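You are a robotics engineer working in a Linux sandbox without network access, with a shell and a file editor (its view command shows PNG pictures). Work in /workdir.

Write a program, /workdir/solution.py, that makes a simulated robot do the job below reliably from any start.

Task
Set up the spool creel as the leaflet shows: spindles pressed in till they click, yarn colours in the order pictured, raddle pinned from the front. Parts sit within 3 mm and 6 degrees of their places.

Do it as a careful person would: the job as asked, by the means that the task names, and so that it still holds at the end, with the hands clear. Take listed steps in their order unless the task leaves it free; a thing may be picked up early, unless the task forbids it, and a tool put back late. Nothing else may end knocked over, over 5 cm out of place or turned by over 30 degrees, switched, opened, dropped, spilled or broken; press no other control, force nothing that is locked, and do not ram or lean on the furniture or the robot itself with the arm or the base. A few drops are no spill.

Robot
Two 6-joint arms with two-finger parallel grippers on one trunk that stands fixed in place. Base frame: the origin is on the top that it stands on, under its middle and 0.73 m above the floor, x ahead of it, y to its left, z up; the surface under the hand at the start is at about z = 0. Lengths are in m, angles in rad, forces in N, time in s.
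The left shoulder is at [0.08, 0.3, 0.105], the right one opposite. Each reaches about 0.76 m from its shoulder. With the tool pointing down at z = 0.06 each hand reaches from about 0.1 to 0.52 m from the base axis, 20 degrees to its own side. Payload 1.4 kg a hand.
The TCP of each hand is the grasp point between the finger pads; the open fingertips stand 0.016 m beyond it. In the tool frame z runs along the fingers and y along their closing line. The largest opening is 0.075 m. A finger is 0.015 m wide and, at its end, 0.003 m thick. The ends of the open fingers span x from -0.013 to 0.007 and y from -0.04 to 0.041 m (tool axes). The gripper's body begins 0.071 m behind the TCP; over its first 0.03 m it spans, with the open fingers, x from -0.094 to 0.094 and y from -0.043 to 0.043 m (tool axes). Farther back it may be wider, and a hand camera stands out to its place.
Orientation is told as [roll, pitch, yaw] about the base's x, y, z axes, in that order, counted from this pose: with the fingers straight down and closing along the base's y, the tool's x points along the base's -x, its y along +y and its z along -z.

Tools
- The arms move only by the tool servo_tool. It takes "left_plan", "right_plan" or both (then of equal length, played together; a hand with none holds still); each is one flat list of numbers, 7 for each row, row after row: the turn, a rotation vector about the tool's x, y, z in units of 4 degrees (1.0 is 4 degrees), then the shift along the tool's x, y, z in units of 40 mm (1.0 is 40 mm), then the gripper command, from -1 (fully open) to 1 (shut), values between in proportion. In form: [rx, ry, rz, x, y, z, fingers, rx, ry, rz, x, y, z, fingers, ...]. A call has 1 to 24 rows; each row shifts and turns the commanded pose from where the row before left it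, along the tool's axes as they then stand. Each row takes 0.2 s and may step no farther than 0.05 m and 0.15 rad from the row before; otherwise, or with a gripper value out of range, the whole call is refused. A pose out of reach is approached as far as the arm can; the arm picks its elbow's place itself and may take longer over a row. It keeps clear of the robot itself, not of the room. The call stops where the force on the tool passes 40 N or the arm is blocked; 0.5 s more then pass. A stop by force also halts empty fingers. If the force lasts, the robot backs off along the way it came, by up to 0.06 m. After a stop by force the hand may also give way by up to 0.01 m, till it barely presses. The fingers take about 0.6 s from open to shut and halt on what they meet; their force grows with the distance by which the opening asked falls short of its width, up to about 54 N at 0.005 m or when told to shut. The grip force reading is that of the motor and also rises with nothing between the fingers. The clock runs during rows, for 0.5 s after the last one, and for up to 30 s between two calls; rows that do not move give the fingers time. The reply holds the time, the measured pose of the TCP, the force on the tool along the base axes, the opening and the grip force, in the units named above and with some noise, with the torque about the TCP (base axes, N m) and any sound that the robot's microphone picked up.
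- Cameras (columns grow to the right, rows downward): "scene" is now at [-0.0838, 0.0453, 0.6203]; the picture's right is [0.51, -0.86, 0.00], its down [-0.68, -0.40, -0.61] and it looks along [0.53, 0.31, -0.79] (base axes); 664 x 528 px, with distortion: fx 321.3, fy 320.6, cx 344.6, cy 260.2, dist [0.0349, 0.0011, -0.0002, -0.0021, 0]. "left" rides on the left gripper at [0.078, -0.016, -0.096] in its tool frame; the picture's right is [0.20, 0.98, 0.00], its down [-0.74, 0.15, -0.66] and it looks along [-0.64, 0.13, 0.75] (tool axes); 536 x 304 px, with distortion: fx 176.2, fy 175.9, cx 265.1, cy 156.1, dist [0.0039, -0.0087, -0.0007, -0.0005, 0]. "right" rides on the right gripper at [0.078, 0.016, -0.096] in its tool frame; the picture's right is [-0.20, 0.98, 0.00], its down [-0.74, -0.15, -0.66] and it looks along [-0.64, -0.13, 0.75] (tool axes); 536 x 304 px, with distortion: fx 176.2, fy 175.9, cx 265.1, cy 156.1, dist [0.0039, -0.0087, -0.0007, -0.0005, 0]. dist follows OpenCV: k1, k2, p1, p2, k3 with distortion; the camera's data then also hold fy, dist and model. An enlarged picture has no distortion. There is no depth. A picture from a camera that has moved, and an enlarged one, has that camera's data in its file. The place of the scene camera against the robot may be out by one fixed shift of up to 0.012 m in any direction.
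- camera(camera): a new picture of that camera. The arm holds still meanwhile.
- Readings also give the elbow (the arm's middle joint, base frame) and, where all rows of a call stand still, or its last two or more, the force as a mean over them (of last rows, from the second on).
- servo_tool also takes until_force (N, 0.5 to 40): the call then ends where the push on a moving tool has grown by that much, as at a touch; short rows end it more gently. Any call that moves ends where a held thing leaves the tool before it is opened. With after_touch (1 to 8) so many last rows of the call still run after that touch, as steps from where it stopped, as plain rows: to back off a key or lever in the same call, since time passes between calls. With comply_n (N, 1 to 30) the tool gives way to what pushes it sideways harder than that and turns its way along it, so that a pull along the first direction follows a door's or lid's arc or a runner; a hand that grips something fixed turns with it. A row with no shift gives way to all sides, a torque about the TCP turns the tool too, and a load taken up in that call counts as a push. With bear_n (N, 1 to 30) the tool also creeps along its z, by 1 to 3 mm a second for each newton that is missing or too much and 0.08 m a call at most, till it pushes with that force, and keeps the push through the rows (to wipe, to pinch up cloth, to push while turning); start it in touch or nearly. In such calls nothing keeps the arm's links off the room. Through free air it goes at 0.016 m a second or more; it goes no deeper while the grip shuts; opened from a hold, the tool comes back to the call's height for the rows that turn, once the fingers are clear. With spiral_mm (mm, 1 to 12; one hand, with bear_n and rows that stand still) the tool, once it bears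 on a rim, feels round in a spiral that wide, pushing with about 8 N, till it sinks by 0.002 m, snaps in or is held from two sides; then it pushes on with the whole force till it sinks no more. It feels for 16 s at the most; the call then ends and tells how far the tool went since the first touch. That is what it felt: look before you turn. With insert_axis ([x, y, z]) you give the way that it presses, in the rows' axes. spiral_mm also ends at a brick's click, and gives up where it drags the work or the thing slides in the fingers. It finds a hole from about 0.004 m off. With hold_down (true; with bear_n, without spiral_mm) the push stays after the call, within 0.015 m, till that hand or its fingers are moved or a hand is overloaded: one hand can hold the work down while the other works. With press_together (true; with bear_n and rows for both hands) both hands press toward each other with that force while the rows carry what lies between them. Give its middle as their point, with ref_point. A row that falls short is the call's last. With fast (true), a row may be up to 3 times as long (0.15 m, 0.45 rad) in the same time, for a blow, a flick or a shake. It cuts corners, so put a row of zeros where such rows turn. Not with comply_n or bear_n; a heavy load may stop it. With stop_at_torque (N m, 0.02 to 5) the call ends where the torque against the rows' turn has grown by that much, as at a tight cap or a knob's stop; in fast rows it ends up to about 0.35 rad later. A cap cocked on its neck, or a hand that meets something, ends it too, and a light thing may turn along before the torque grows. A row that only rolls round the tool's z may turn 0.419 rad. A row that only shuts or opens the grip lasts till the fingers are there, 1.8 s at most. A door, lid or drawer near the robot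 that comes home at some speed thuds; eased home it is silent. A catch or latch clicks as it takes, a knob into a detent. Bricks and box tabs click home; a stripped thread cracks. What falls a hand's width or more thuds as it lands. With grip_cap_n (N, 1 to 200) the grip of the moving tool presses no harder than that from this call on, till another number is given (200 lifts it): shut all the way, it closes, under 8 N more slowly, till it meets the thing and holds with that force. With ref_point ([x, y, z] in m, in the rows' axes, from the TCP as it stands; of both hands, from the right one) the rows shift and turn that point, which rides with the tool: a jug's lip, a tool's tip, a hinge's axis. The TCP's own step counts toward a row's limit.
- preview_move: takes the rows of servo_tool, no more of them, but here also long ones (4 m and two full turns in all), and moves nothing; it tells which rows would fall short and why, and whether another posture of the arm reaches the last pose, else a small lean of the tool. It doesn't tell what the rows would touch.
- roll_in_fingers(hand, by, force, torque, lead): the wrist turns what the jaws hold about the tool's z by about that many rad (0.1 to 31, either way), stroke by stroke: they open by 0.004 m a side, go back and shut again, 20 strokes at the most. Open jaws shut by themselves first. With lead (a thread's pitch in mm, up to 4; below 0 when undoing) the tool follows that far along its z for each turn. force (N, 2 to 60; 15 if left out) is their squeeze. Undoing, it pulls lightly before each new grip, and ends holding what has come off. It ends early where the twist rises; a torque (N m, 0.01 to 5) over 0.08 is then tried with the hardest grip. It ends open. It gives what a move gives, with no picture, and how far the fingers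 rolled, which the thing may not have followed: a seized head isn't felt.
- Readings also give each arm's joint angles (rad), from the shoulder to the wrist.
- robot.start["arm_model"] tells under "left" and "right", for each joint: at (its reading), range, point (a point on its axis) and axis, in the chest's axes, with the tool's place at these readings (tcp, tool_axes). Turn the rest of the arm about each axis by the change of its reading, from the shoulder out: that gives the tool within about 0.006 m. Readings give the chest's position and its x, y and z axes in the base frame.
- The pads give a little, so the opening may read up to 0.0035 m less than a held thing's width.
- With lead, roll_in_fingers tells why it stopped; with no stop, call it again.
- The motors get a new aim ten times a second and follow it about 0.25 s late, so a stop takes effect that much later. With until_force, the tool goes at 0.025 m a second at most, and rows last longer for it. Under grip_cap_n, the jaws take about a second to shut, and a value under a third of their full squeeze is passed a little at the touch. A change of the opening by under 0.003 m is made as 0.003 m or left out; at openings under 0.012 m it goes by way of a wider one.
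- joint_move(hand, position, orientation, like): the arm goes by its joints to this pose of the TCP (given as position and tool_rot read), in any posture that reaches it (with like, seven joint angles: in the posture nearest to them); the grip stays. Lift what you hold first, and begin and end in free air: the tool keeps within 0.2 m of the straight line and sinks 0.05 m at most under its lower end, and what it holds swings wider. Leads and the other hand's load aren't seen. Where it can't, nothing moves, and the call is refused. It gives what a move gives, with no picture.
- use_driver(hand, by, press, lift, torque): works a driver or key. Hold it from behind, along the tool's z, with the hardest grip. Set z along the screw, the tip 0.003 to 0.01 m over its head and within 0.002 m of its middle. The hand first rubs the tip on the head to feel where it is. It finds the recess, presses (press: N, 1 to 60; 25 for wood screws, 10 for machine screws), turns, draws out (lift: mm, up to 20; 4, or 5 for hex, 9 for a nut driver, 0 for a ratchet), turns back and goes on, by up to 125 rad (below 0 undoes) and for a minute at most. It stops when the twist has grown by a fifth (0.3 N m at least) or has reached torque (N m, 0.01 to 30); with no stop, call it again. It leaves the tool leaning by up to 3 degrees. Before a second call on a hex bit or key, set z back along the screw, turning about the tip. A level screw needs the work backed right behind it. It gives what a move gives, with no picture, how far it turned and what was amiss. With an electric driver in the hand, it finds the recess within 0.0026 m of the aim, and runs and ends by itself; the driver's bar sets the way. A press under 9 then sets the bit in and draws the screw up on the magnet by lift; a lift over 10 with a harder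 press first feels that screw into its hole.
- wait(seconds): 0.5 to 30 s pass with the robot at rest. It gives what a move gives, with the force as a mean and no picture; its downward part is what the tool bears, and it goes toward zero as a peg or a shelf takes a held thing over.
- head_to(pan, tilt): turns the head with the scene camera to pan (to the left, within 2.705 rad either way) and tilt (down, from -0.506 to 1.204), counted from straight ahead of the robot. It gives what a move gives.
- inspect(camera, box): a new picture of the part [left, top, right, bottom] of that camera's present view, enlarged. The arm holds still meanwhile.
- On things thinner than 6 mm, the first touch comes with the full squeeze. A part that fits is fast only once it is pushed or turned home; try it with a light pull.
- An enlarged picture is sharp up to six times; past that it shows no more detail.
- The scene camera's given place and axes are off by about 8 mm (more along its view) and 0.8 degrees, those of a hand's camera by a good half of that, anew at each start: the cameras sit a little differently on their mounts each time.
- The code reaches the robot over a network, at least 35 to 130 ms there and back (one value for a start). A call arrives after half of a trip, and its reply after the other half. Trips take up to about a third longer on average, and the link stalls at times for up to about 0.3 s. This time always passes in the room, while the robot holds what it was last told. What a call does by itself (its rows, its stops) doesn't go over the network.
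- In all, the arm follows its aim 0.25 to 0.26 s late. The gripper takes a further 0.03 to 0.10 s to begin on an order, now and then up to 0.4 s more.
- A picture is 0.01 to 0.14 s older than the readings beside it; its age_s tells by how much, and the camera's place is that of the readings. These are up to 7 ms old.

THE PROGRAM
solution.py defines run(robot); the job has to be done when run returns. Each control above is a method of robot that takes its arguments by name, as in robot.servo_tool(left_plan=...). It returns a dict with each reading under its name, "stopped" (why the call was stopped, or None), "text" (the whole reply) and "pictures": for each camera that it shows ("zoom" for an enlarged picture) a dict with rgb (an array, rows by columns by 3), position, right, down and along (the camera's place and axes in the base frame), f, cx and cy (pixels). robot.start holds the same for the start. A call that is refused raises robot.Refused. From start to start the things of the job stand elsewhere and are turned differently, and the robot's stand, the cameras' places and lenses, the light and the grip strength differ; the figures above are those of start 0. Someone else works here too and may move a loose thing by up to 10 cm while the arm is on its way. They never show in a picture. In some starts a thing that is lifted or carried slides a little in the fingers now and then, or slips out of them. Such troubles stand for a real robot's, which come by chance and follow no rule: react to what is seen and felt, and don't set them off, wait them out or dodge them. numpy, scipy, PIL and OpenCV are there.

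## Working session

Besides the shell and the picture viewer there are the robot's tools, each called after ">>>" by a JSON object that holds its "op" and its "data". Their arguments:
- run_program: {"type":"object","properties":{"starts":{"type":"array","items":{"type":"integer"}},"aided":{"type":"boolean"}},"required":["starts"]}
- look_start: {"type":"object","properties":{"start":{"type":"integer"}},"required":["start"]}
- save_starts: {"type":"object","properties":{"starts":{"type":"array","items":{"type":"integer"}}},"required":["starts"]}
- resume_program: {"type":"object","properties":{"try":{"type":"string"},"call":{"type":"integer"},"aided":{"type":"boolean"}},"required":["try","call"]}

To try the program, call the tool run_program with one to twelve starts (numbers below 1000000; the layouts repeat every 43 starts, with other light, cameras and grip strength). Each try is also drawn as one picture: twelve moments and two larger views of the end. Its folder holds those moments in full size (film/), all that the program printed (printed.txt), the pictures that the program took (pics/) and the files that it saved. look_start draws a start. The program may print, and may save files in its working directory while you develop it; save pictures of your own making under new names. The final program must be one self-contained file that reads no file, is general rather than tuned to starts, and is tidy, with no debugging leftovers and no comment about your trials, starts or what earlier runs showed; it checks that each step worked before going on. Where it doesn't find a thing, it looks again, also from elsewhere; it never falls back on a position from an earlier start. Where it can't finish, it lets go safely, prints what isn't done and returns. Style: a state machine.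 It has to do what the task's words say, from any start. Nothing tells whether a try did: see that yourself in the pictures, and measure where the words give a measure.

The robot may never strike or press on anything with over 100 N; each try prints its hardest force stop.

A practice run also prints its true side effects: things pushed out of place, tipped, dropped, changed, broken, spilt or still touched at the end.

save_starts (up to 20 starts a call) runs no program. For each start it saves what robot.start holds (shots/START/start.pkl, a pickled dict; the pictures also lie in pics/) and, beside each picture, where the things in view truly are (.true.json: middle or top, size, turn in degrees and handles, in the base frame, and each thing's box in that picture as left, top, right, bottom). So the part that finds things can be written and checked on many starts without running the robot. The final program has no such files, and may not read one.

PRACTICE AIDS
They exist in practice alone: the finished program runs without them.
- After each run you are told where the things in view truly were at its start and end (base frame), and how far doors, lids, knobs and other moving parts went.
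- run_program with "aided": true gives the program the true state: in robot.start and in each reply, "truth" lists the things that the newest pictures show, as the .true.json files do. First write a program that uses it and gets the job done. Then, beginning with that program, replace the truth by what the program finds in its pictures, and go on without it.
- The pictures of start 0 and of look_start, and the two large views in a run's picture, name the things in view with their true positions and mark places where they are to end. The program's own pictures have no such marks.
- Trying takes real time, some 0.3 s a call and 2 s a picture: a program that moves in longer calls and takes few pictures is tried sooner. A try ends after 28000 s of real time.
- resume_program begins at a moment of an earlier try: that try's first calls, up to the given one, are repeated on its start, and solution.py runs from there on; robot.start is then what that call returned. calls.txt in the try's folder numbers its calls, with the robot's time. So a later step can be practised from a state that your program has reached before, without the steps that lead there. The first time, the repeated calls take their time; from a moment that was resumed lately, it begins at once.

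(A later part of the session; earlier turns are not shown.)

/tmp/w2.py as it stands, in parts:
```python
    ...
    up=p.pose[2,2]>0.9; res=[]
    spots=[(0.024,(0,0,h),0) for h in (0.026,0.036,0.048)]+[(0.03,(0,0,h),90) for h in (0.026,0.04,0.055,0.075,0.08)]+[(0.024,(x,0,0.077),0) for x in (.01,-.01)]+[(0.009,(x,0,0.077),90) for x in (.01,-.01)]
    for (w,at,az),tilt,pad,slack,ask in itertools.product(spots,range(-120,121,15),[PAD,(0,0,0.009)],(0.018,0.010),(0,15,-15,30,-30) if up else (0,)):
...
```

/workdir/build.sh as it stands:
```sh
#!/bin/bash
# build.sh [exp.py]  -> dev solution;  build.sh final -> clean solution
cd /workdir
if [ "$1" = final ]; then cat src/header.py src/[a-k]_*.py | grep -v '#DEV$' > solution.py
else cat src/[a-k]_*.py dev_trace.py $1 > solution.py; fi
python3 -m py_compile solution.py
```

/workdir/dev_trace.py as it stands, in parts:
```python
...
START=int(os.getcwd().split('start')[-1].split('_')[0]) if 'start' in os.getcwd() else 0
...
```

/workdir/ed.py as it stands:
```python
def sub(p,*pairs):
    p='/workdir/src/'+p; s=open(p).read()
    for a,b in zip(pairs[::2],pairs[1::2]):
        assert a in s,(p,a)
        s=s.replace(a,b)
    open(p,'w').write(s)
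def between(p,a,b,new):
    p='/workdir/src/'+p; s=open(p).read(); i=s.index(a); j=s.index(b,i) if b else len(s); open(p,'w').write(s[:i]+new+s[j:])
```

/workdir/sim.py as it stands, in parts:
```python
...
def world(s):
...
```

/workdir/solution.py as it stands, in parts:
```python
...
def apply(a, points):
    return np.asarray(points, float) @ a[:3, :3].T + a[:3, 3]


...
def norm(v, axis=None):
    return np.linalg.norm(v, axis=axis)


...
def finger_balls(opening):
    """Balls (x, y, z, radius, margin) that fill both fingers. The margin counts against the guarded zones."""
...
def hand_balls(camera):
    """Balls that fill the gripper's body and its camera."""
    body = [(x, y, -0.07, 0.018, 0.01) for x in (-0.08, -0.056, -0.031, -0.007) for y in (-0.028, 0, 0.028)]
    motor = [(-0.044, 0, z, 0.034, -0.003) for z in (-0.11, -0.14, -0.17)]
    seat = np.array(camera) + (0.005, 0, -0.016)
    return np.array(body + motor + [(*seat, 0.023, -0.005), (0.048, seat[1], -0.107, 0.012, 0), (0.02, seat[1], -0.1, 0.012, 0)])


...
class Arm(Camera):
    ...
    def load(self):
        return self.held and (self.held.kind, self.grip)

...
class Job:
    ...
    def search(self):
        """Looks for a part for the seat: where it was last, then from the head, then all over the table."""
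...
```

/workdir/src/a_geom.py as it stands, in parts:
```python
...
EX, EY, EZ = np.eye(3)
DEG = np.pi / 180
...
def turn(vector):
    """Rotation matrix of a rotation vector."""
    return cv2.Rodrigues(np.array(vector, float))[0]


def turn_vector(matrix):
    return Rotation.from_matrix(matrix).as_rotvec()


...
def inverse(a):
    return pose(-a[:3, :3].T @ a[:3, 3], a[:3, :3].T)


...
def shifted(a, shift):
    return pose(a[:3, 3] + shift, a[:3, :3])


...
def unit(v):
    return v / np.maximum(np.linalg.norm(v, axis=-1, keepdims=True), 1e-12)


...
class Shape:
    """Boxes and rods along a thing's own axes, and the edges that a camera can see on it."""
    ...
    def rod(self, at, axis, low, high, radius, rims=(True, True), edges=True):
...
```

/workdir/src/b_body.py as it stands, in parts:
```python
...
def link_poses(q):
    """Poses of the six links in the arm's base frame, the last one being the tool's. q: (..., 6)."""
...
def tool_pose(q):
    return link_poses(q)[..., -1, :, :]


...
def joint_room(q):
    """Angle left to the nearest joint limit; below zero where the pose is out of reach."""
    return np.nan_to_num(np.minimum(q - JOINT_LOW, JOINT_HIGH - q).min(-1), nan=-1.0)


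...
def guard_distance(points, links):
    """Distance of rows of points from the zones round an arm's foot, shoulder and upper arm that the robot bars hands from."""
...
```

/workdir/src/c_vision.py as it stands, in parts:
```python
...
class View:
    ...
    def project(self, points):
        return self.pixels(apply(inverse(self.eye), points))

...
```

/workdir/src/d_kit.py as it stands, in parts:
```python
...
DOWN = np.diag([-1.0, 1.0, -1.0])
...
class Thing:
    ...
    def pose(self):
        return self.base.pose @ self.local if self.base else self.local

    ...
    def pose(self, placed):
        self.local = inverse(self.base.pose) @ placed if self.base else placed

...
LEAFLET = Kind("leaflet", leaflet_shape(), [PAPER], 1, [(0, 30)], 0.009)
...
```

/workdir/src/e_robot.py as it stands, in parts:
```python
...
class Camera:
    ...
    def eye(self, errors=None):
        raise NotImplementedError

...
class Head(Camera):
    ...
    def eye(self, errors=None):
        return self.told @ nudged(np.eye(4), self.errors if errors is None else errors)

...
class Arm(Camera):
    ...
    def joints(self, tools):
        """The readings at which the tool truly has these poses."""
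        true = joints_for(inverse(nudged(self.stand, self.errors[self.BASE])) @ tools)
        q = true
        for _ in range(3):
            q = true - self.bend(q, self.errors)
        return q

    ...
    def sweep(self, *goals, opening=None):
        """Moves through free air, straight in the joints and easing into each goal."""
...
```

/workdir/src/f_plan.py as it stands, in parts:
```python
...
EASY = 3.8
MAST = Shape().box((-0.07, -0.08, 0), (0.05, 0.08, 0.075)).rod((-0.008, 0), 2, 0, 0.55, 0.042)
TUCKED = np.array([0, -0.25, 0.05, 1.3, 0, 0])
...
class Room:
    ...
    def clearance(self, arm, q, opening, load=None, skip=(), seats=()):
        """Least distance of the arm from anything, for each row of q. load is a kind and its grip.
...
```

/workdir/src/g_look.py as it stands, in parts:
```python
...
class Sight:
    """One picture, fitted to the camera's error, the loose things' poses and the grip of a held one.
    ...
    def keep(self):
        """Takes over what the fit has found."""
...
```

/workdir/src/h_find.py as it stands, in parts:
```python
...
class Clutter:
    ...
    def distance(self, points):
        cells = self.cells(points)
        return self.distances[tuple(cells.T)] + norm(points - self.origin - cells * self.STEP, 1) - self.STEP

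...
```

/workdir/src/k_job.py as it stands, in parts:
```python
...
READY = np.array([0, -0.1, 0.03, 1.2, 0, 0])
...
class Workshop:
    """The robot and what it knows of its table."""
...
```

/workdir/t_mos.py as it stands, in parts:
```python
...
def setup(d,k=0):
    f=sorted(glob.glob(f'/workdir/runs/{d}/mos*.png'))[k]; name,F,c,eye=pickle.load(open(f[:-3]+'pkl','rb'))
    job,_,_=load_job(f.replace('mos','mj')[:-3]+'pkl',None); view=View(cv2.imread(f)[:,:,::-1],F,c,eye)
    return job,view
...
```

```bash
cd /workdir; cat t_self.py; cat > exp15.py <<'E'
def run(robot):
    w=Workshop(robot); a=w.arms[START%2]; sg=1 if a.name=='left' else -1
    a.sweep(READY); a.sweep(np.r_[-0.7*sg,READY[1:]]); rng=np.random.default_rng(START); out=[]; t0=time.time()
    while time.time()-t0<300:
        az=rng.uniform(-0.2,2.0)*sg; r=rng.uniform(0.03,0.11); d=np.array([np.cos(az),np.sin(az),0])
        p=d*r+EZ*rng.uniform(0.02,0.13)
        R=turn(np.cross(EZ,d)*rng.uniform(-0.1,1.1)+d*rng.normal(0,0.25))@turn(EZ*rng.uniform(-np.pi,np.pi))@DOWN
        T=pose(p,R); way=unit(d*rng.uniform(0,1)+EZ*rng.uniform(0,1)*(rng.random()<0.6)+d*0.05)
        q=a.joints(np.array([shifted(T,way*s) for s in np.linspace(0.085,0,18)]))
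        if joint_room(q).min()<0.05 or np.abs(np.diff(q,axis=0)).max()>0.2: continue
        op=rng.choice([0.0,0.045,0.075])
        if w.room.clearance(a,q[:1],op)[0]<0.005 or w.room.clearance(a,q[-1:],op)[0]>-0.005: continue
        path=np.vstack([a.q+np.linspace(0,1,8)[1:7,None]*(q[0]-a.q),q]); rows=[]; last=tool_pose(a.q)
        for aim in tool_pose(path):
            st=inverse(last)@aim; rows+=[*(turn_vector(st[:3,:3])/(4*DEG)),*(st[:3,3]/.04),1-2*op/0.075]; last=aim
        try: r=robot.preview_move(**{a.name+'_plan':[float(v) for v in rows]}); out.append((a.name,op,path,r['text']))
        except robot.Refused as e: out.append((a.name,op,path,'REFUSED '+str(e)))
    pickle.dump(out,open('prev.pkl','wb')); print(len(out))
E
sleep 420; cat /tmp/a.txt /tmp/b.txt; ./build.sh exp15.py
```

```text
import os,glob,re
os.chdir('/tmp'); exec(open('/workdir/solution.py').read())
D=sum((pickle.load(open(f,'rb')) for f in glob.glob('/workdir/runs/044_*/prev.pkl')),[])
free,hit,why=[],[],collections.Counter()
for path,r in D:
    m=re.search(r'\(row (\d+): ([^;]*); short by ([\d.]+) m',r['text'])
    if not m:
        if 'in reach' in r['text']: free+=list(path[-6:])
        else: why[r['text'][:60]]+=1
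        continue
    k=int(m[1])-1; why[m[2]]+=1
    free+=list(path[max(0,k-5):max(0,k-1)])
    if 'body' in m[2] and k>=8: hit.append((path[k],path[k-1],float(m[3])))
free=np.array(free); H=np.array([h[0] for h in hit]); HB=np.array([h[1] for h in hit]); SH=np.array([h[2] for h in hit])
if __name__=='__main__':
  print(why,len(free),len(H))
  hb=hand_balls((0.078,-0.016,-0.096))
  sets={'fing':(5,finger_balls(0.075)),'body':(5,hb[:12]),'motor':(5,hb[12:15]),'cam':(5,hb[15:]),'l3':(3,LINK_BALLS[3]),'l2':(2,LINK_BALLS[2][2:])}
  def dist(q):
    L=link_poses(q); out={}
    for n,(k,balls) in sets.items():
        P=balls[:,:3]@L[:,k,:3,:3].transpose(0,2,1)+L[:,k,None,:3,3]
        for j in (0,1):
            loc=(P-L[:,j,None,:3,3])@L[:,j,:3,:3]
            out[n,j]=(LINKS[j].distance(loc.reshape(-1,3)).reshape(len(q),-1)-balls[:,3]).min(1)*1000
    return list(out),np.array(list(out.values())).T
  K,dh=dist(H); _,df=dist(free)
  for i,k in enumerate(K):
    a=dh[dh.argmin(1)==i,i]; print(k,len(a),np.percentile(a,[5,25,50,75,95,100]).round() if len(a) else '','free',np.percentile(df[:,i],[0,0.1,1]).round())
048_start8 47s FALSE leaflet [588 371 125] | missing orange spool, leaflet
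048_start16 61s  | missing 
047_start21 43s FALSE leaflet [554 355 125] | missing orange spool, green spool, leaflet
047_start27 44s  | missing orange spool, green spool
043_start43 47s  | missing green spool
046_start44 40s  | missing orange spool, green spool
047_start46 43s  | missing yellow spool
047_start49 44s  | missing green spool
043_start52 40s  | missing raddle rests
047_start54 44s  | missing raddle rests, orange spool, cream spool
043_start56 47s  | missing raddle rests, yellow spool
043_start57 60s FALSE spindle rack [495 354   9] | missing spindle rack, spindle, spindle, spindle
043_start60 62s FALSE orange spool [154 384  34] | missing raddle rests, orange spool
043_start65 45s  | missing orange spool, green spool
043_start66 45s  | missing green spool
043_start67 47s  | missing green spool
043_start73 41s  | missing raddle rests, orange spool, green spool
043_start74 44s  | missing green spool
047_start78 44s  | missing raddle rests, cream spool, yellow spool
047_start86 44s  | missing orange spool, green spool, pink spool
046_start98 40s  | missing 
046_start126 44s FALSE leaflet [552 485 125] | missing orange spool, green spool, leaflet
```

```bash
cd /workdir; tail -20 solution.py | head -8; ls exp15.py
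```

```text
    if JOB and seat.kind is PIN:
        JOB[0].dbg=(hand,seat,[(v.rgb,v.f,v.centre,v.eye) for v in views]); save_job(JOB[0],JOB[0].survey,'cs'); del JOB[0].dbg
def run(robot):
    w=Workshop(robot); a=w.arms[START%2]; sg=1 if a.name=='left' else -1
    a.sweep(READY); a.sweep(np.r_[-0.7*sg,READY[1:]]); rng=np.random.default_rng(START); out=[]; t0=time.time()
    while time.time()-t0<300:
        az=rng.uniform(-0.2,2.0)*sg; r=rng.uniform(0.03,0.11); d=np.array([np.cos(az),np.sin(az),0])
        p=d*r+EZ*rng.uniform(0.02,0.13)
exp15.py
```

>>> {"op": "run_program", "data": {"starts": [0,43,86,1]}}

```text
start 0: the program ran to its end; ended at 88 s after 1726 calls; force stops 0; side effects: none; picture: runs/049_start0/film.png
truly, at the start (base frame, m): blue warp spool middle [0.327, 0.695, 0.034], turned -92.0 degrees; orange warp spool middle [0.136, 0.556, 0.034], turned -98.0 degrees; cream warp spool middle [0.49, 0.687, 0.034], turned -93.0 degrees; green warp spool middle [0.102, 0.663, 0.034], turned 119.0 degrees; yellow warp spool middle [0.268, 0.574, 0.034], turned -91.0 degrees; red warp spool middle [0.506, 0.609, 0.034], turned 124.0 degrees; forked post middle [0.45, -0.089, 0.043], turned 79.0 degrees; forked post middle [0.247, -0.087, 0.043], turned 136.0 degrees; raddle middle [0.458, 0.36, 0.027], turned -90.0 degrees; locking pin middle [0.246, 0.007, 0.028], turned -90.0 degrees; locking pin middle [0.246, -0.047, 0.028], turned -90.0 degrees; spool spindle middle [0.363, 0.13, 0.057], turned -90.0 degrees; spool spindle middle [0.363, 0.06, 0.057], turned -90.0 degrees; spool spindle middle [0.363, -0.01, 0.057], turned -90.0 degrees; spool spindle middle [0.433, 0.13, 0.057], turned -90.0 degrees; spool spindle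 middle [0.433, 0.06, 0.057], turned -90.0 degrees
truly, at the end (base frame, m): blue warp spool middle [0.327, 0.695, 0.034], turned -92.0 degrees; orange warp spool middle [0.136, 0.556, 0.034], turned -98.0 degrees; cream warp spool middle [0.49, 0.687, 0.034], turned -93.0 degrees; green warp spool middle [0.102, 0.663, 0.034], turned 119.0 degrees; yellow warp spool middle [0.268, 0.574, 0.034], turned -91.0 degrees; red warp spool middle [0.506, 0.609, 0.034], turned 124.0 degrees; forked post middle [0.45, -0.089, 0.043], turned 79.0 degrees; forked post middle [0.247, -0.087, 0.043], turned 136.0 degrees; raddle middle [0.458, 0.36, 0.027], turned -90.0 degrees; locking pin middle [0.246, 0.007, 0.028], turned -90.0 degrees; locking pin middle [0.246, -0.047, 0.028], turned -90.0 degrees; spool spindle middle [0.363, 0.13, 0.057], turned -90.0 degrees; spool spindle middle [0.363, 0.06, 0.057], turned -90.0 degrees; spool spindle middle [0.363, -0.01, 0.057], turned -90.0 degrees; spool spindle middle [0.433, 0.13, 0.057], turned -90.0 degrees; spool spindle middle [0.433, 0.06, 0.057], turned -90.0 degrees
1724

start 43: the program ran to its end; ended at 156 s after 1463 calls; force stops 0; side effects: none; picture: runs/049_start43/film.png
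truly, at the start (base frame, m): blue warp spool middle [0.327, 0.695, 0.034], turned -92.0 degrees; orange warp spool middle [0.136, 0.556, 0.034], turned -98.0 degrees; cream warp spool middle [0.49, 0.687, 0.034], turned -93.0 degrees; green warp spool middle [0.102, 0.663, 0.034], turned 119.0 degrees; yellow warp spool middle [0.268, 0.574, 0.034], turned -91.0 degrees; red warp spool middle [0.506, 0.609, 0.034], turned 124.0 degrees; forked post middle [0.45, -0.089, 0.043], turned 79.0 degrees; forked post middle [0.247, -0.087, 0.043], turned 136.0 degrees; raddle middle [0.458, 0.36, 0.027], turned -90.0 degrees; locking pin middle [0.246, 0.007, 0.028], turned -90.0 degrees; locking pin middle [0.246, -0.047, 0.028], turned -90.0 degrees; spool spindle middle [0.363, 0.13, 0.057], turned -90.0 degrees; spool spindle middle [0.363, 0.06, 0.057], turned -90.0 degrees; spool spindle middle [0.363, -0.01, 0.057], turned -90.0 degrees; spool spindle middle [0.433, 0.13, 0.057], turned -90.0 degrees; spool spindle middle [0.433, 0.06, 0.057], turned -90.0 degrees
truly, at the end (base frame, m): blue warp spool middle [0.327, 0.695, 0.034], turned -92.0 degrees; orange warp spool middle [0.136, 0.556, 0.034], turned -98.0 degrees; cream warp spool middle [0.49, 0.687, 0.034], turned -93.0 degrees; green warp spool middle [0.102, 0.663, 0.034], turned 119.0 degrees; yellow warp spool middle [0.268, 0.574, 0.034], turned -91.0 degrees; red warp spool middle [0.506, 0.609, 0.034], turned 124.0 degrees; forked post middle [0.45, -0.089, 0.043], turned 79.0 degrees; forked post middle [0.247, -0.087, 0.043], turned 136.0 degrees; raddle middle [0.458, 0.36, 0.027], turned -90.0 degrees; locking pin middle [0.246, 0.007, 0.028], turned -90.0 degrees; locking pin middle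 [0.246, -0.047, 0.028], turned -90.0 degrees; spool spindle middle [0.363, 0.13, 0.057], turned -90.0 degrees; spool spindle middle [0.363, 0.06, 0.057], turned -90.0 degrees; spool spindle middle [0.363, -0.01, 0.057], turned -90.0 degrees; spool spindle middle [0.433, 0.13, 0.057], turned -90.0 degrees; spool spindle middle [0.433, 0.06, 0.057], turned -90.0 degrees
1461

start 86: the program ran to its end; ended at 199 s after 1267 calls; force stops 0; side effects: none; picture: runs/049_start86/film.png
truly, at the start (base frame, m): blue warp spool middle [0.327, 0.695, 0.034], turned -92.0 degrees; orange warp spool middle [0.136, 0.556, 0.034], turned -98.0 degrees; cream warp spool middle [0.49, 0.687, 0.034], turned -93.0 degrees; green warp spool middle [0.102, 0.663, 0.034], turned 119.0 degrees; yellow warp spool middle [0.268, 0.574, 0.034], turned -91.0 degrees; red warp spool middle [0.506, 0.609, 0.034], turned 124.0 degrees; forked post middle [0.45, -0.089, 0.043], turned 79.0 degrees; forked post middle [0.247, -0.087, 0.043], turned 136.0 degrees; raddle middle [0.458, 0.36, 0.027], turned -90.0 degrees; locking pin middle [0.246, 0.007, 0.028], turned -90.0 degrees; locking pin middle [0.246, -0.047, 0.028], turned -90.0 degrees; spool spindle middle [0.363, 0.13, 0.057], turned -90.0 degrees; spool spindle middle [0.363, 0.06, 0.057], turned -90.0 degrees; spool spindle middle [0.363, -0.01, 0.057], turned -90.0 degrees; spool spindle middle [0.433, 0.13, 0.057], turned -90.0 degrees; spool spindle middle [0.433, 0.06, 0.057], turned -90.0 degrees
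truly, at the end (base frame, m): blue warp spool middle [0.327, 0.695, 0.034], turned -92.0 degrees; orange warp spool middle [0.136, 0.556, 0.034], turned -98.0 degrees; cream warp spool middle [0.49, 0.687, 0.034], turned -93.0 degrees; green warp spool middle [0.102, 0.663, 0.034], turned 119.0 degrees; yellow warp spool middle [0.268, 0.574, 0.034], turned -91.0 degrees; red warp spool middle [0.506, 0.609, 0.034], turned 124.0 degrees; forked post middle [0.45, -0.089, 0.043], turned 79.0 degrees; forked post middle [0.247, -0.087, 0.043], turned 136.0 degrees; raddle middle [0.458, 0.36, 0.027], turned -90.0 degrees; locking pin middle [0.246, 0.007, 0.028], turned -90.0 degrees; locking pin middle [0.246, -0.047, 0.028], turned -90.0 degrees; spool spindle middle [0.363, 0.13, 0.057], turned -90.0 degrees; spool spindle middle [0.363, 0.06, 0.057], turned -90.0 degrees; spool spindle middle [0.363, -0.01, 0.057], turned -90.0 degrees; spool spindle middle [0.433, 0.13, 0.057], turned -90.0 degrees; spool spindle middle [0.433, 0.06, 0.057], turned -90.0 degrees
1265

start 1: the program ran to its end; ended at 160 s after 1446 calls; force stops 0; side effects: none; picture: runs/049_start1/film.png
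truly, at the start (base frame, m): blue warp spool middle [0.269, 0.616, 0.034], turned -89.0 degrees; orange warp spool middle [0.051, 0.518, 0.034], turned 61.0 degrees; cream warp spool middle [0.372, 0.621, 0.034], turned -70.0 degrees; green warp spool middle [0.042, 0.651, 0.034], turned -163.0 degrees; yellow warp spool middle [0.155, 0.558, 0.034], turned -98.0 degrees; red warp spool middle [0.321, 0.522, 0.034], turned 85.0 degrees; forked post middle [0.126, 0.035, 0.043], turned -140.0 degrees; forked post middle [0.252, -0.169, 0.043], turned 3.0 degrees; raddle middle [0.385, 0.35, 0.025], turned -91.0 degrees; locking pin middle [0.196, -0.043, 0.028], turned -90.0 degrees; locking pin middle [0.196, -0.097, 0.028], turned -90.0 degrees; spool spindle middle [0.313, 0.08, 0.057], turned -90.0 degrees; spool spindle middle [0.313, 0.01, 0.057], turned -90.0 degrees; spool spindle middle [0.313, -0.06, 0.057], turned -90.0 degrees; spool spindle middle [0.383, 0.08, 0.057], turned -90.0 degrees; spool spindle middle [0.383, 0.01, 0.057], turned -90.0 degrees
truly, at the end (base frame, m): blue warp spool middle [0.269, 0.616, 0.034], turned -89.0 degrees; orange warp spool middle [0.051, 0.518, 0.034], turned 61.0 degrees; cream warp spool middle [0.372, 0.621, 0.034], turned -70.0 degrees; green warp spool middle [0.042, 0.651, 0.034], turned -163.0 degrees; yellow warp spool middle [0.155, 0.558, 0.034], turned -98.0 degrees; red warp spool middle [0.321, 0.522, 0.034], turned 85.0 degrees; forked post middle [0.126, 0.035, 0.043], turned -140.0 degrees; forked post middle [0.252, -0.169, 0.043], turned 3.0 degrees; raddle middle [0.385, 0.35, 0.025], turned -91.0 degrees; locking pin middle [0.196, -0.043, 0.028], turned -90.0 degrees; locking pin middle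 [0.196, -0.097, 0.028], turned -90.0 degrees; spool spindle middle [0.313, 0.08, 0.057], turned -90.0 degrees; spool spindle middle [0.313, 0.01, 0.057], turned -90.0 degrees; spool spindle middle [0.313, -0.06, 0.057], turned -90.0 degrees; spool spindle middle [0.383, 0.08, 0.057], turned -90.0 degrees; spool spindle middle [0.383, 0.01, 0.057], turned -90.0 degrees
1444
```

```bash
cd /workdir; cat > t_mast.py <<'E'
import os,glob,re
os.chdir('/tmp'); exec(open('/workdir/solution.py').read())
from scipy.optimize import minimize
D=sum((pickle.load(open(f,'rb')) for f in glob.glob('/workdir/runs/049_*/prev.pkl')),[])
rows=[]; why=collections.Counter()
for side,op,path,text in D:
    m=re.search(r'\(row (\d+): ([^;]*); short by ([\d.]+) m',text)
    if not m: why[text[:40]]+=1; rows+=[(side,op,path[-1],0)]*('in reach' in text); continue
    k=int(m[1])-1; why[m[2],k>=8]+=1
    if k>=8:
        rows.append((side,op,path[k-2],0))
        if 'body' in m[2]: rows.append((side,op,path[k],1))
print(why,len(rows))
y=np.array([r[3] for r in rows]); 
def balls(side,op): return np.vstack([finger_balls(op)[:,:4],hand_balls((0.078,-0.016 if side=='left' else 0.016,-0.096))[:,:4]])
for mode in ('asked','open'):
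  P=[];R=[]
  for side,op,q,_ in rows:
    b=balls(side,op if mode=='asked' else 0.075); T=pose((0.06,0.3 if side=='left' else -0.3,0))@tool_pose(q); P.append(apply(T,b[:,:3])); R.append(b[:,3])
  P=np.array(P,np.float32);R=np.array(R,np.float32); nf=len(finger_balls(0.07))
  grp=np.r_[np.zeros(nf,int),np.ones(12,int),np.full(3,2),np.full(3,3)]
  names='bx bhx bhy bz px pr mf mb mm mc'.split(); x0=np.array([0,55,60,60,0,35,7,10,-3,-5.])
  def box(P,c,h): d=np.abs(P-c)-h; return norm(np.maximum(d,0),-1)+np.minimum(d.max(-1),0)
  def model(x,parts=False):
    p=dict(zip(names,x/1000)); m=np.array([p['mf'],p['mb'],p['mm'],p['mc']])[grp]
    d=[box(P,(p['bx'],0,0),(p['bhx'],p['bhy'],p['bz'])),norm(P[...,:2]-(p['px'],0),-1)-p['pr']]
    d=np.array([(e-R-m).min(1) for e in d])*1000
    return d if parts else d.min(0)
  def loss(x): d=model(x); return np.mean(np.minimum(np.logaddexp(0,np.where(y>0,d,-d)/2),8+0.1*np.abs(d)))+1e-5*((x-x0)**2).sum()
  r=minimize(loss,x0,method='L-BFGS-B',options=dict(maxiter=25,eps=0.05)); print(mode,r.fun,dict(zip(names,r.x.round(1).tolist())))
  d=model(r.x); DD=model(r.x,True); print('hit',np.percentile(d[y>0],[5,50,90,95,99,100]).round(1),'free',np.percentile(d[y==0],[0,1,5,25]).round(1))
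  for j in range(2): a=(y>0)&(DD.argmin(0)==j); print(j,a.sum(),np.percentile(d[a],[50,90,99,100]).round() if a.any() else '')
E
python3 t_mast.py
```

```text
Counter({("the arm would meet the robot's body", True): 3306, 'every row is in reach': 2087, ("the arm would meet the robot's body", False): 501}) 8699
asked 1.3783309238353814 {'bx': 7.3, 'bhx': 48.1, 'bhy': 59.0, 'bz': 112.5, 'px': -27.4, 'pr': 38.2, 'mf': -20.1, 'mb': -9.4, 'mm': -2.5, 'mc': -27.0}
hit [-14.9  -0.6  13.   16.9  29.1  95.2] free [-29.1 -15.4  -9.4  -0.7]
0 2461 [-1. 13. 31. 95.]
1 845 [-1. 12. 28. 65.]
open 1.1502018708699189 {'bx': 4.9, 'bhx': 46.0, 'bhy': 49.1, 'bz': 63.6, 'px': -13.2, 'pr': 26.5, 'mf': -5.7, 'mb': -17.2, 'mm': -3.0, 'mc': -23.8}
hit [-14.2  -1.6  11.8  16.2  27.8  83.1] free [-30.1 -15.3  -7.6  -0.1]
0 1434 [-1.  9. 35. 72.]
1 1872 [-2. 13. 22. 83.]
```

```bash
cd /workdir; cat >> t_mast.py <<'E'
E
cat > t_mast2.py <<'E'
__name__='x'; src=open('/workdir/t_mast.py').read(); exec(src[:src.index("for mode in")])
P=[];R=[];G=[]
for side,op,q,_ in rows:
    b=balls(side,0.075); L=link_poses(q[None]); T=pose((0.06,0.3 if side=='left' else -0.3,0))@L[0,5]; P.append(apply(T,b[:,:3])); R.append(b[:,3])
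    G.append((guard_distance(apply(L[0,5],b[:,:3])[None],L)-b[:,3]).min())
P=np.array(P);R=np.array(R);G=np.array(G); print('own guard near among hits',(G[y>0]<0.02).mean())
nf=len(finger_balls(0.07)); grp=np.r_[np.zeros(nf,int),np.ones(12,int),np.full(3,2),np.full(3,3)]
# free envelope per group: distance from axis x=-0.01 by height and azimuth
for g,name in enumerate(('finger','body','motor','cam')):
    p=P[y==0][:,grp==g].reshape(-1,3); r=np.tile(R[0,grp==g],(y==0).sum())
    print(name)
    for z0 in np.arange(0,0.24,0.03):
        a=(p[:,2]>z0)&(p[:,2]<z0+0.03)
        front=a&(np.abs(p[:,1])<0.02)&(p[:,0]>0); side=a&(np.abs(p[:,0]+0.005)<0.02); diag=a&(np.abs(np.abs(p[:,1])-p[:,0])<0.015)
        f=lambda v: np.sort(v)[[0,min(5,len(v)-1)]].round(3)*1000 if len(v) else ''
        print('  z %.2f'%z0,'front x',f((p[:,0]-r)[front]),'side y',f((np.abs(p[:,1])-r)[side]),'diag',f((norm(p[:,:2],1)-r)[diag]))
def ev(shape,label):
    d=(shape.distance(P.reshape(-1,3)).reshape(R.shape)-R).min(1)*1000; h=(y>0)&(G>0.02)
    print(label,'hit pct',np.percentile(d[h],[5,50,75,90,95,99]).round(1),'share>1.5mm %.3f'%(d[h]>1.5).mean(),'free pct',np.percentile(d[y==0],[1,5,25,50]).round(1))
ev(MAST,'old')
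for hx,hy,z,r in itertools.product((0.05,0.06),(0.055,0.06,0.065),(0.065,0.075),(0.03,0.036)):
    ev(Shape().box((-0.07,-hy,0),(hx,hy,z)).rod((-0.01,0),2,0,0.55,r),(hx,hy,z,r))
E
python3 t_mast2.py
```

```text
Counter({("the arm would meet the robot's body", True): 3306, 'every row is in reach': 2087, ("the arm would meet the robot's body", False): 501}) 8699
own guard near among hits 0.03478523895946763
finger
  z 0.00 front x [42. 45.] side y [31. 51.] diag [38. 44.]
  z 0.03 front x [25. 30.] side y [29. 32.] diag [31. 32.]
  z 0.06 front x [21. 25.] side y [20. 25.] diag [27. 28.]
  z 0.09 front x [-1.  0.] side y [2. 7.] diag [ 9. 12.]
  z 0.12 front x [-9. -4.] side y [-9. -4.] diag [-1.  4.]
  z 0.15 front x [-10.  -9.] side y [-10. -10.] diag [-6. -4.]
  z 0.18 front x [-10.  -9.] side y [-11. -10.] diag [-8. -7.]
  z 0.21 front x [-11.  -8.] side y [-10.  -9.] diag [-7. -5.]
body
  z 0.00 front x [131. 158.] side y  diag [138. 155.]
  z 0.03 front x [ 96. 110.] side y  diag [ 86. 117.]
  z 0.06 front x [47. 75.] side y [43. 93.] diag [65. 80.]
  z 0.09 front x [ 7. 14.] side y [ 5. 26.] diag [ 8. 19.]
  z 0.12 front x [-4. -0.] side y [-5.  7.] diag [1. 5.]
  z 0.15 front x [-15. -11.] side y [-17. -14.] diag [-10.  -5.]
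  z 0.18 front x [-17. -16.] side y [-18. -15.] diag [-17. -10.]
  z 0.21 front x [-18. -10.] side y [-18. -13.] diag [-15.  -8.]
motor
  z 0.00 front x  side y  diag 
  z 0.03 front x [151. 151.] side y  diag 
  z 0.06 front x [130. 172.] side y  diag [138. 171.]
  z 0.09 front x [ 95. 117.] side y [ 97. 145.] diag [114. 130.]
  z 0.12 front x [43. 51.] side y [62. 76.] diag [54. 77.]
  z 0.15 front x [25. 34.] side y [43. 54.] diag [32. 36.]
  z 0.18 front x [13. 20.] side y [31. 51.] diag [23. 32.]
  z 0.21 front x [ 5. 17.] side y [21. 44.] diag [14. 21.]
cam
  z 0.00 front x  side y  diag [184. 184.]
  z 0.03 front x  side y [187. 209.] diag [157. 170.]
  z 0.06 front x [153. 159.] side y [137. 169.] diag [139. 151.]
  z 0.09 front x [ 70. 116.] side y [ 44. 125.] diag [ 55. 126.]
  z 0.12 front x [-3. 29.] side y [ 9. 17.] diag [4. 7.]
  z 0.15 front x [-15.  -9.] side y [-21. -10.] diag [-10.  -6.]
  z 0.18 front x [-21. -17.] side y [-23. -16.] diag [-17. -13.]
  z 0.21 front x [-23. -18.] side y [-23. -18.] diag [-20. -14.]
old hit pct [-42.1 -23.  -15.1  -9.3  -6.8  -2.4] share>1.5mm 0.003 free pct [-47.2 -36.5 -23.9 -16.9]
(0.05, 0.055, 0.065, 0.03) hit pct [-29.  -11.8  -5.    0.7   4.1   9.1] share>1.5mm 0.086 free pct [-33.6 -23.2 -11.   -5.1]
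(0.05, 0.055, 0.065, 0.036) hit pct [-35.  -14.9  -7.9  -3.2  -0.4   4.1] share>1.5mm 0.029 free pct [-39.6 -29.2 -15.3  -8.4]
(0.05, 0.055, 0.075, 0.03) hit pct [-29.  -13.7  -6.9  -1.1   2.2   7.4] share>1.5mm 0.059 free pct [-33.6 -23.3 -13.   -6.8]
(0.05, 0.055, 0.075, 0.036) hit pct [-35.  -16.7  -9.8  -4.6  -1.7   3. ] share>1.5mm 0.019 free pct [-39.6 -29.2 -16.5 -10.3]
(0.05, 0.06, 0.065, 0.03) hit pct [-29.  -12.4  -5.2   0.4   3.8   9. ] share>1.5mm 0.083 free pct [-33.6 -23.3 -11.6  -5.7]
(0.05, 0.06, 0.065, 0.036) hit pct [-35.  -15.4  -8.3  -3.3  -0.6   3.9] share>1.5mm 0.026 free pct [-39.6 -29.2 -15.6  -8.9]
(0.05, 0.06, 0.075, 0.03) hit pct [-29.1 -14.2  -7.5  -1.4   2.    7.4] share>1.5mm 0.056 free pct [-33.6 -23.6 -13.8  -7.5]
(0.05, 0.06, 0.075, 0.036) hit pct [-35.  -17.4 -10.3  -4.8  -1.9   2.5] share>1.5mm 0.017 free pct [-39.6 -29.2 -17.  -10.9]
(0.05, 0.065, 0.065, 0.03) hit pct [-29.  -12.9  -5.5   0.2   3.8   8.6] share>1.5mm 0.079 free pct [-33.6 -23.4 -12.2  -6.1]
(0.05, 0.065, 0.065, 0.036) hit pct [-35.  -15.9  -8.5  -3.5  -1.    3.8] share>1.5mm 0.024 free pct [-39.6 -29.2 -16.   -9.5]
(0.05, 0.065, 0.075, 0.03) hit pct [-29.2 -14.6  -7.8  -1.6   1.9   7. ] share>1.5mm 0.054 free pct [-33.6 -23.8 -14.7  -8. ]
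(0.05, 0.065, 0.075, 0.036) hit pct [-35.  -18.  -10.5  -5.1  -2.2   2.5] share>1.5mm 0.016 free pct [-39.6 -29.2 -17.5 -11.5]
(0.06, 0.055, 0.065, 0.03) hit pct [-29.  -13.6  -6.5   0.1   3.7   8.8] share>1.5mm 0.076 free pct [-33.6 -23.2 -12.3  -6.4]
(0.06, 0.055, 0.065, 0.036) hit pct [-35.  -16.3 -10.2  -4.3  -1.    3.9] share>1.5mm 0.025 free pct [-39.6 -29.2 -16.   -9.7]
(0.06, 0.055, 0.075, 0.03) hit pct [-29.1 -15.4  -9.   -1.7   1.9   6.9] share>1.5mm 0.054 free pct [-33.6 -23.5 -14.9  -8.3]
(0.06, 0.055, 0.075, 0.036) hit pct [-35.  -18.6 -12.2  -5.8  -2.3   2.8] share>1.5mm 0.018 free pct [-39.6 -29.2 -17.6 -11.7]
(0.06, 0.06, 0.065, 0.03) hit pct [-29.1 -14.1  -7.2  -0.2   3.4   8.6] share>1.5mm 0.072 free pct [-33.6 -23.4 -12.7  -7. ]
(0.06, 0.06, 0.065, 0.036) hit pct [-35.  -16.8 -10.7  -4.6  -1.2   3.5] share>1.5mm 0.023 free pct [-39.6 -29.2 -16.5 -10.1]
(0.06, 0.06, 0.075, 0.03) hit pct [-29.3 -16.   -9.6  -2.1   1.6   6.9] share>1.5mm 0.051 free pct [-33.6 -23.9 -15.7  -9. ]
(0.06, 0.06, 0.075, 0.036) hit pct [-35.  -19.1 -12.7  -6.3  -2.5   2.5] share>1.5mm 0.015 free pct [-39.6 -29.2 -18.3 -12.2]
(0.06, 0.065, 0.065, 0.03) hit pct [-29.2 -14.5  -7.5  -0.4   3.2   8.4] share>1.5mm 0.068 free pct [-33.6 -23.8 -13.5  -7.6]
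(0.06, 0.065, 0.065, 0.036) hit pct [-35.  -17.3 -11.1  -4.8  -1.5   3.4] share>1.5mm 0.021 free pct [-39.6 -29.2 -16.9 -10.6]
(0.06, 0.065, 0.075, 0.03) hit pct [-29.9 -16.5  -9.9  -2.3   1.3   6.6] share>1.5mm 0.048 free pct [-33.6 -24.6 -16.3  -9.6]
(0.06, 0.065, 0.075, 0.036) hit pct [-35.  -19.7 -13.1  -6.4  -2.9   2.4] share>1.5mm 0.015 free pct [-39.6 -29.2 -18.8 -12.8]
```

```bash
cd /workdir; cat > /tmp/d3.py <<'E'
import sys
sys.argv=['x']
__name__='m'
exec(open('/workdir/t_mos.py').read())
out=[]
for d in ('043_start60','047_start86'):
    job,view=setup(d); w=job.shop; s=int(d.split('start')[1])
    B,T=world(s%43); w.room.things[:]=T
    sg=Sight(w.room,w.head,[view],marks=[t for t in T if t.kind is not LEAFLET and t.colour not in('pink','purple')]).run(); sg.keep()
    im=view.rgb[:,:,::-1].copy(); print(view.eye[:3,3])
    a=np.linspace(0,2*np.pi,60)
    for r,z,c in [(0.055,0,(0,0,255))]+[(0.025,z,(0,255,0)) for z in (0.1,0.2,0.3,0.35,0.4)]:
        cv2.polylines(im,[view.project(np.c_[r*np.cos(a)-0.0,r*np.sin(a),0*a+z]).astype(np.int32)],True,c,1)
    cv2.polylines(im,[view.project(np.array([(.04,.04,.05),(.04,-.04,.05),(-.04,-.04,.05),(-.04,.04,.05)])).astype(np.int32)],True,(255,255,0),1)
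    c=view.project(np.zeros((1,3)))[0].astype(int); out.append(cv2.copyMakeBorder(im,0,400,0,0,0)[c[1]-150:c[1]+480,c[0]-250:c[0]+250])
cv2.imwrite('/workdir/view/a.png',np.hstack(out))
E
python3 /tmp/d3.py
```

```text
[-0.08  0.02  0.6 ]
[-0.09  0.05  0.61]
```

View /workdir/view/a.png

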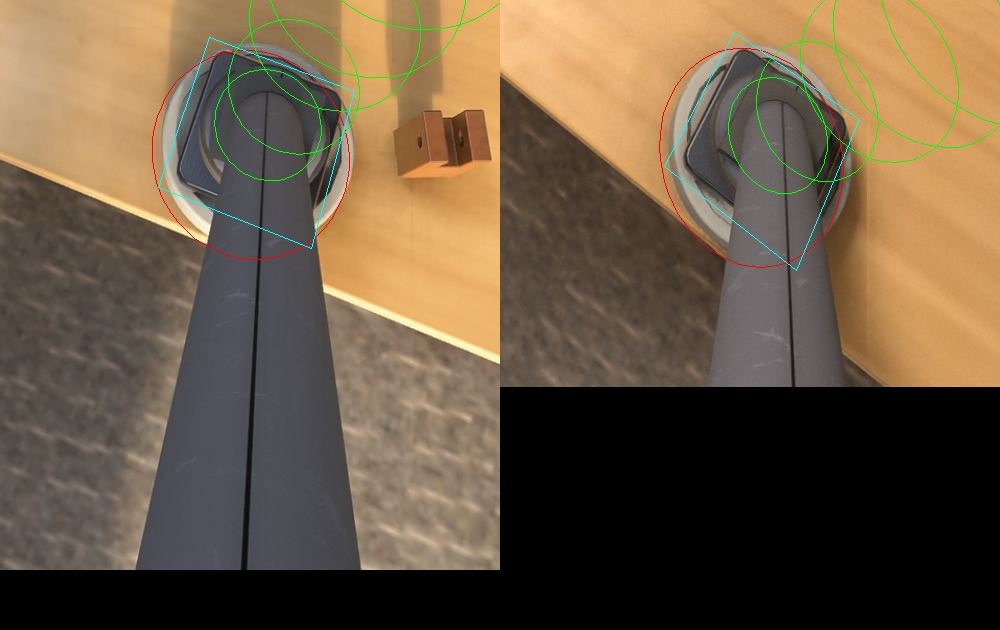

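View /workdir/runs/049_start0/film.png

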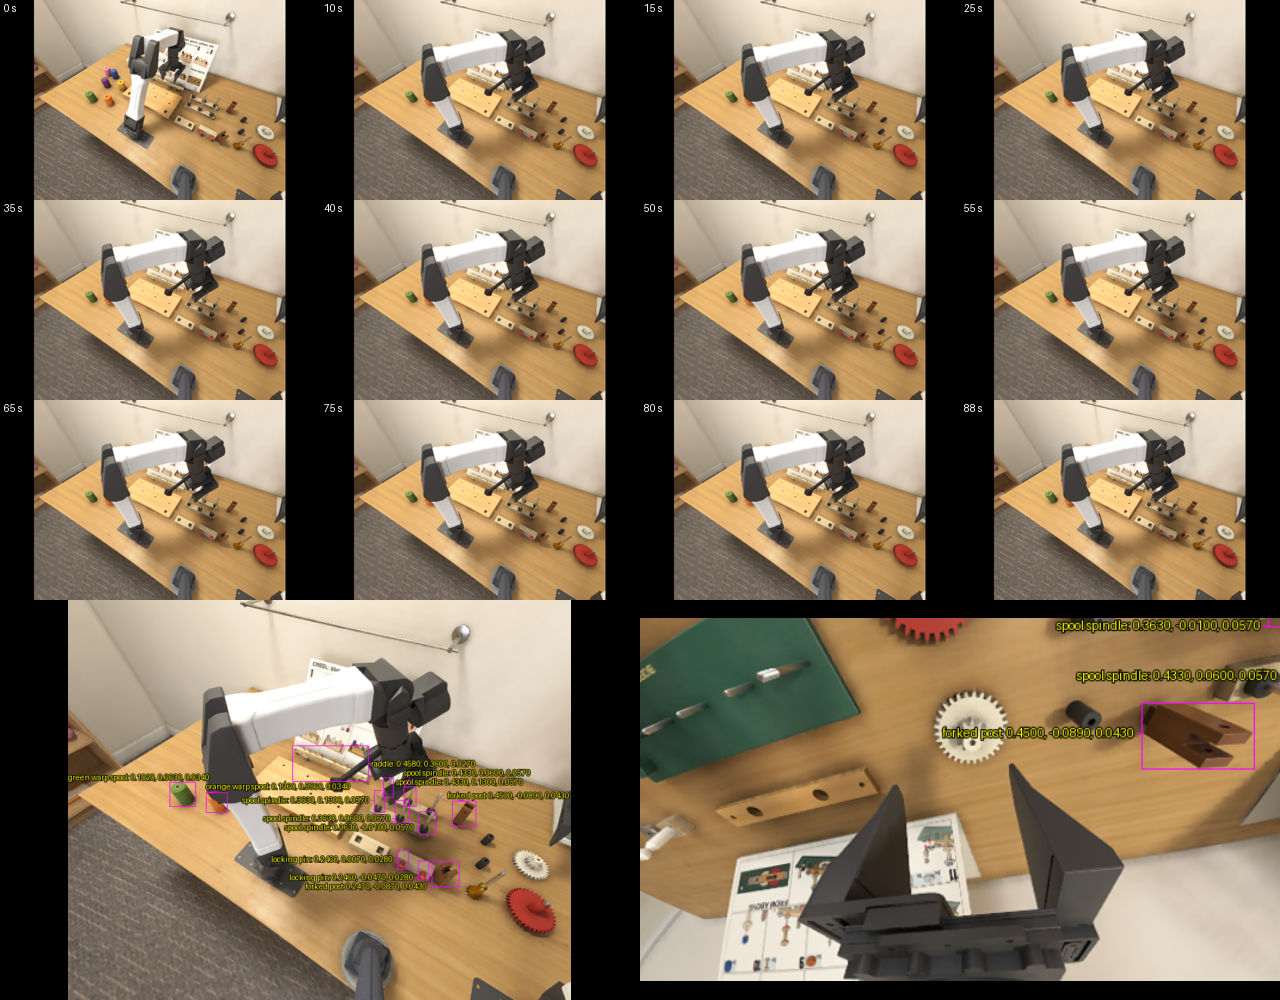

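```bash
cd /workdir; rm -rf runs/049*/pics; PYTHONPATH=. python3 - <<'E'
from ed import *
sub('f_plan.py','MAST = Shape().box((-0.07, -0.08, 0), (0.05, 0.08, 0.075)).rod((-0.008, 0), 2, 0, 0.55, 0.042)','MAST = Shape().box((-0.07, -0.056, 0), (0.053, 0.056, 0.075)).rod((-0.01, 0), 2, 0, 0.14, 0.036).box((-0.2, -0.028, 0), (0.005, 0.028, 0.55))')
E
./build.sh; sed -i '/^for hx,hy/,$d' t_mast2.py; python3 t_mast2.py | tail -1; sed -i 's/for x in (.01,-.01)\]$/for x in (.01,-.01)]+[(0.018,(0,0,0.007),90),(0.014,(0,0,0.007),0)]/' /tmp/w2.py; for s in 15 17 2 36 5 39; do python3 /tmp/w2.py $s; done
```

```text
old hit pct [-25.1 -15.3  -9.9  -5.   -2.1   2.8] share>1.5mm 0.018 free pct [-25.3 -19.8 -13.4  -8.3]
layout 15 2
    3.3 r w18 [0, 0, 7] t120 deep sl10 ask0
    3.4 l w18 [0, 0, 7] t120 deep sl10 ask0
   plain: []
layout 17 144
    1.4 l w9 [-10, 0, 77] t30  sl10 ask0
    1.4 l w9 [-10, 0, 77] t30 deep sl10 ask0
    1.5 r w9 [10, 0, 77] t0  sl10 ask0
    1.5 r w9 [10, 0, 77] t0 deep sl10 ask0
    1.6 l w9 [-10, 0, 77] t45  sl10 ask0
    1.6 l w9 [-10, 0, 77] t45 deep sl10 ask0
    1.6 r w9 [-10, 0, 77] t-30  sl10 ask0
    1.6 r w9 [10, 0, 77] t-15  sl10 ask0
    1.7 l w9 [10, 0, 77] t-15  sl10 ask0
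    1.7 l w9 [10, 0, 77] t-15 deep sl10 ask0
   plain: [(np.float64(3.2), 'l', 'w30', [0, 0, 80], 't30', 'deep', 'sl18', 'ask0'), (np.float64(3.2), 'r', 'w24', [10, 0, 77], 't30', 'deep', 'sl18', 'ask0'), (np.float64(3.5), 'l', 'w30', [0, 0, 80], 't45', 'deep', 'sl18', 'ask0')]
layout 2 64
    1.6 r w14 [0, 0, 7] t90 deep sl10 ask0
    1.6 r w14 [0, 0, 7] t90 deep sl18 ask0
    1.8 l w14 [0, 0, 7] t90 deep sl10 ask0
    1.8 l w14 [0, 0, 7] t90 deep sl18 ask0
    1.8 r w14 [0, 0, 7] t105 deep sl10 ask0
    1.8 r w14 [0, 0, 7] t105 deep sl18 ask0
    1.8 r w24 [0, 0, 26] t105 deep sl10 ask0
    1.8 r w24 [0, 0, 26] t105 deep sl18 ask0
    1.9 r w14 [0, 0, 7] t120 deep sl10 ask0
    1.9 r w14 [0, 0, 7] t120 deep sl18 ask0
   plain: [(np.float64(1.6), 'r', 'w14', [0, 0, 7], 't90', 'deep', 'sl18', 'ask0'), (np.float64(1.8), 'l', 'w14', [0, 0, 7], 't90', 'deep', 'sl18', 'ask0'), (np.float64(1.8), 'r', 'w14', [0, 0, 7], 't105', 'deep', 'sl18', 'ask0')]
layout 36 83
    2.3 r w30 [0, 0, 26] t-90 deep sl10 ask0
    2.3 r w30 [0, 0, 26] t-90 deep sl18 ask0
    2.3 r w30 [0, 0, 40] t-90 deep sl10 ask0
    2.3 r w30 [0, 0, 40] t-90 deep sl18 ask0
    2.4 r w18 [0, 0, 7] t-90 deep sl10 ask0
    2.4 r w18 [0, 0, 7] t-90 deep sl18 ask0
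    2.4 r w30 [0, 0, 55] t-90 deep sl10 ask0
    2.4 r w30 [0, 0, 55] t-90 deep sl18 ask0
    2.5 l w18 [0, 0, 7] t90 deep sl10 ask0
    2.5 l w18 [0, 0, 7] t90 deep sl18 ask0
   plain: [(np.float64(2.3), 'r', 'w30', [0, 0, 26], 't-90', 'deep', 'sl18', 'ask0'), (np.float64(2.3), 'r', 'w30', [0, 0, 40], 't-90', 'deep', 'sl18', 'ask0'), (np.float64(2.4), 'r', 'w18', [0, 0, 7], 't-90', 'deep', 'sl18', 'ask0')]
layout 5 66
    1.2 l w30 [0, 0, 80] t15 deep sl18 ask30
    1.3 l w30 [0, 0, 80] t15 deep sl18 ask15
    1.3 l w30 [0, 0, 80] t30 deep sl18 ask30
    1.4 l w30 [0, 0, 75] t0 deep sl18 ask-30
    1.4 l w30 [0, 0, 75] t15 deep sl18 ask30
    1.4 l w30 [0, 0, 75] t30 deep sl18 ask30
    1.4 l w30 [0, 0, 80] t30  sl18 ask30
    1.5 l w30 [0, 0, 75] t15 deep sl18 ask15
    1.5 l w30 [0, 0, 80] t0 deep sl18 ask-30
    1.6 l w30 [0, 0, 80] t15  sl18 ask15
   plain: [(np.float64(2.8), 'r', 'w24', [10, 0, 77], 't45', 'deep', 'sl18', 'ask0'), (np.float64(3.1), 'r', 'w24', [-10, 0, 77], 't30', 'deep', 'sl18', 'ask0'), (np.float64(3.2), 'r', 'w24', [10, 0, 77], 't30', 'deep', 'sl18', 'ask0')]
layout 39 28
    2.3 l w9 [10, 0, 77] t0 deep sl10 ask0
    2.6 l w24 [0, 0, 36] t-15 deep sl18 ask15
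    2.6 l w24 [0, 0, 48] t0 deep sl18 ask30
    2.6 l w9 [10, 0, 77] t0  sl10 ask0
    2.7 l w24 [0, 0, 48] t-15 deep sl18 ask15
    2.7 l w9 [10, 0, 77] t-15  sl10 ask0
    2.7 l w9 [10, 0, 77] t15 deep sl10 ask0
    2.8 l w30 [0, 0, 80] t0 deep sl18 ask-30
    2.8 l w9 [-10, 0, 77] t-15  sl10 ask0
    2.8 l w9 [10, 0, 77] t15  sl10 ask0
   plain: [(np.float64(3.3), 'l', 'w30', [0, 0, 80], 't0', 'deep', 'sl18', 'ask0'), (np.float64(4.2), 'l', 'w24', [10, 0, 77], 't0', 'deep', 'sl18', 'ask0')]
```

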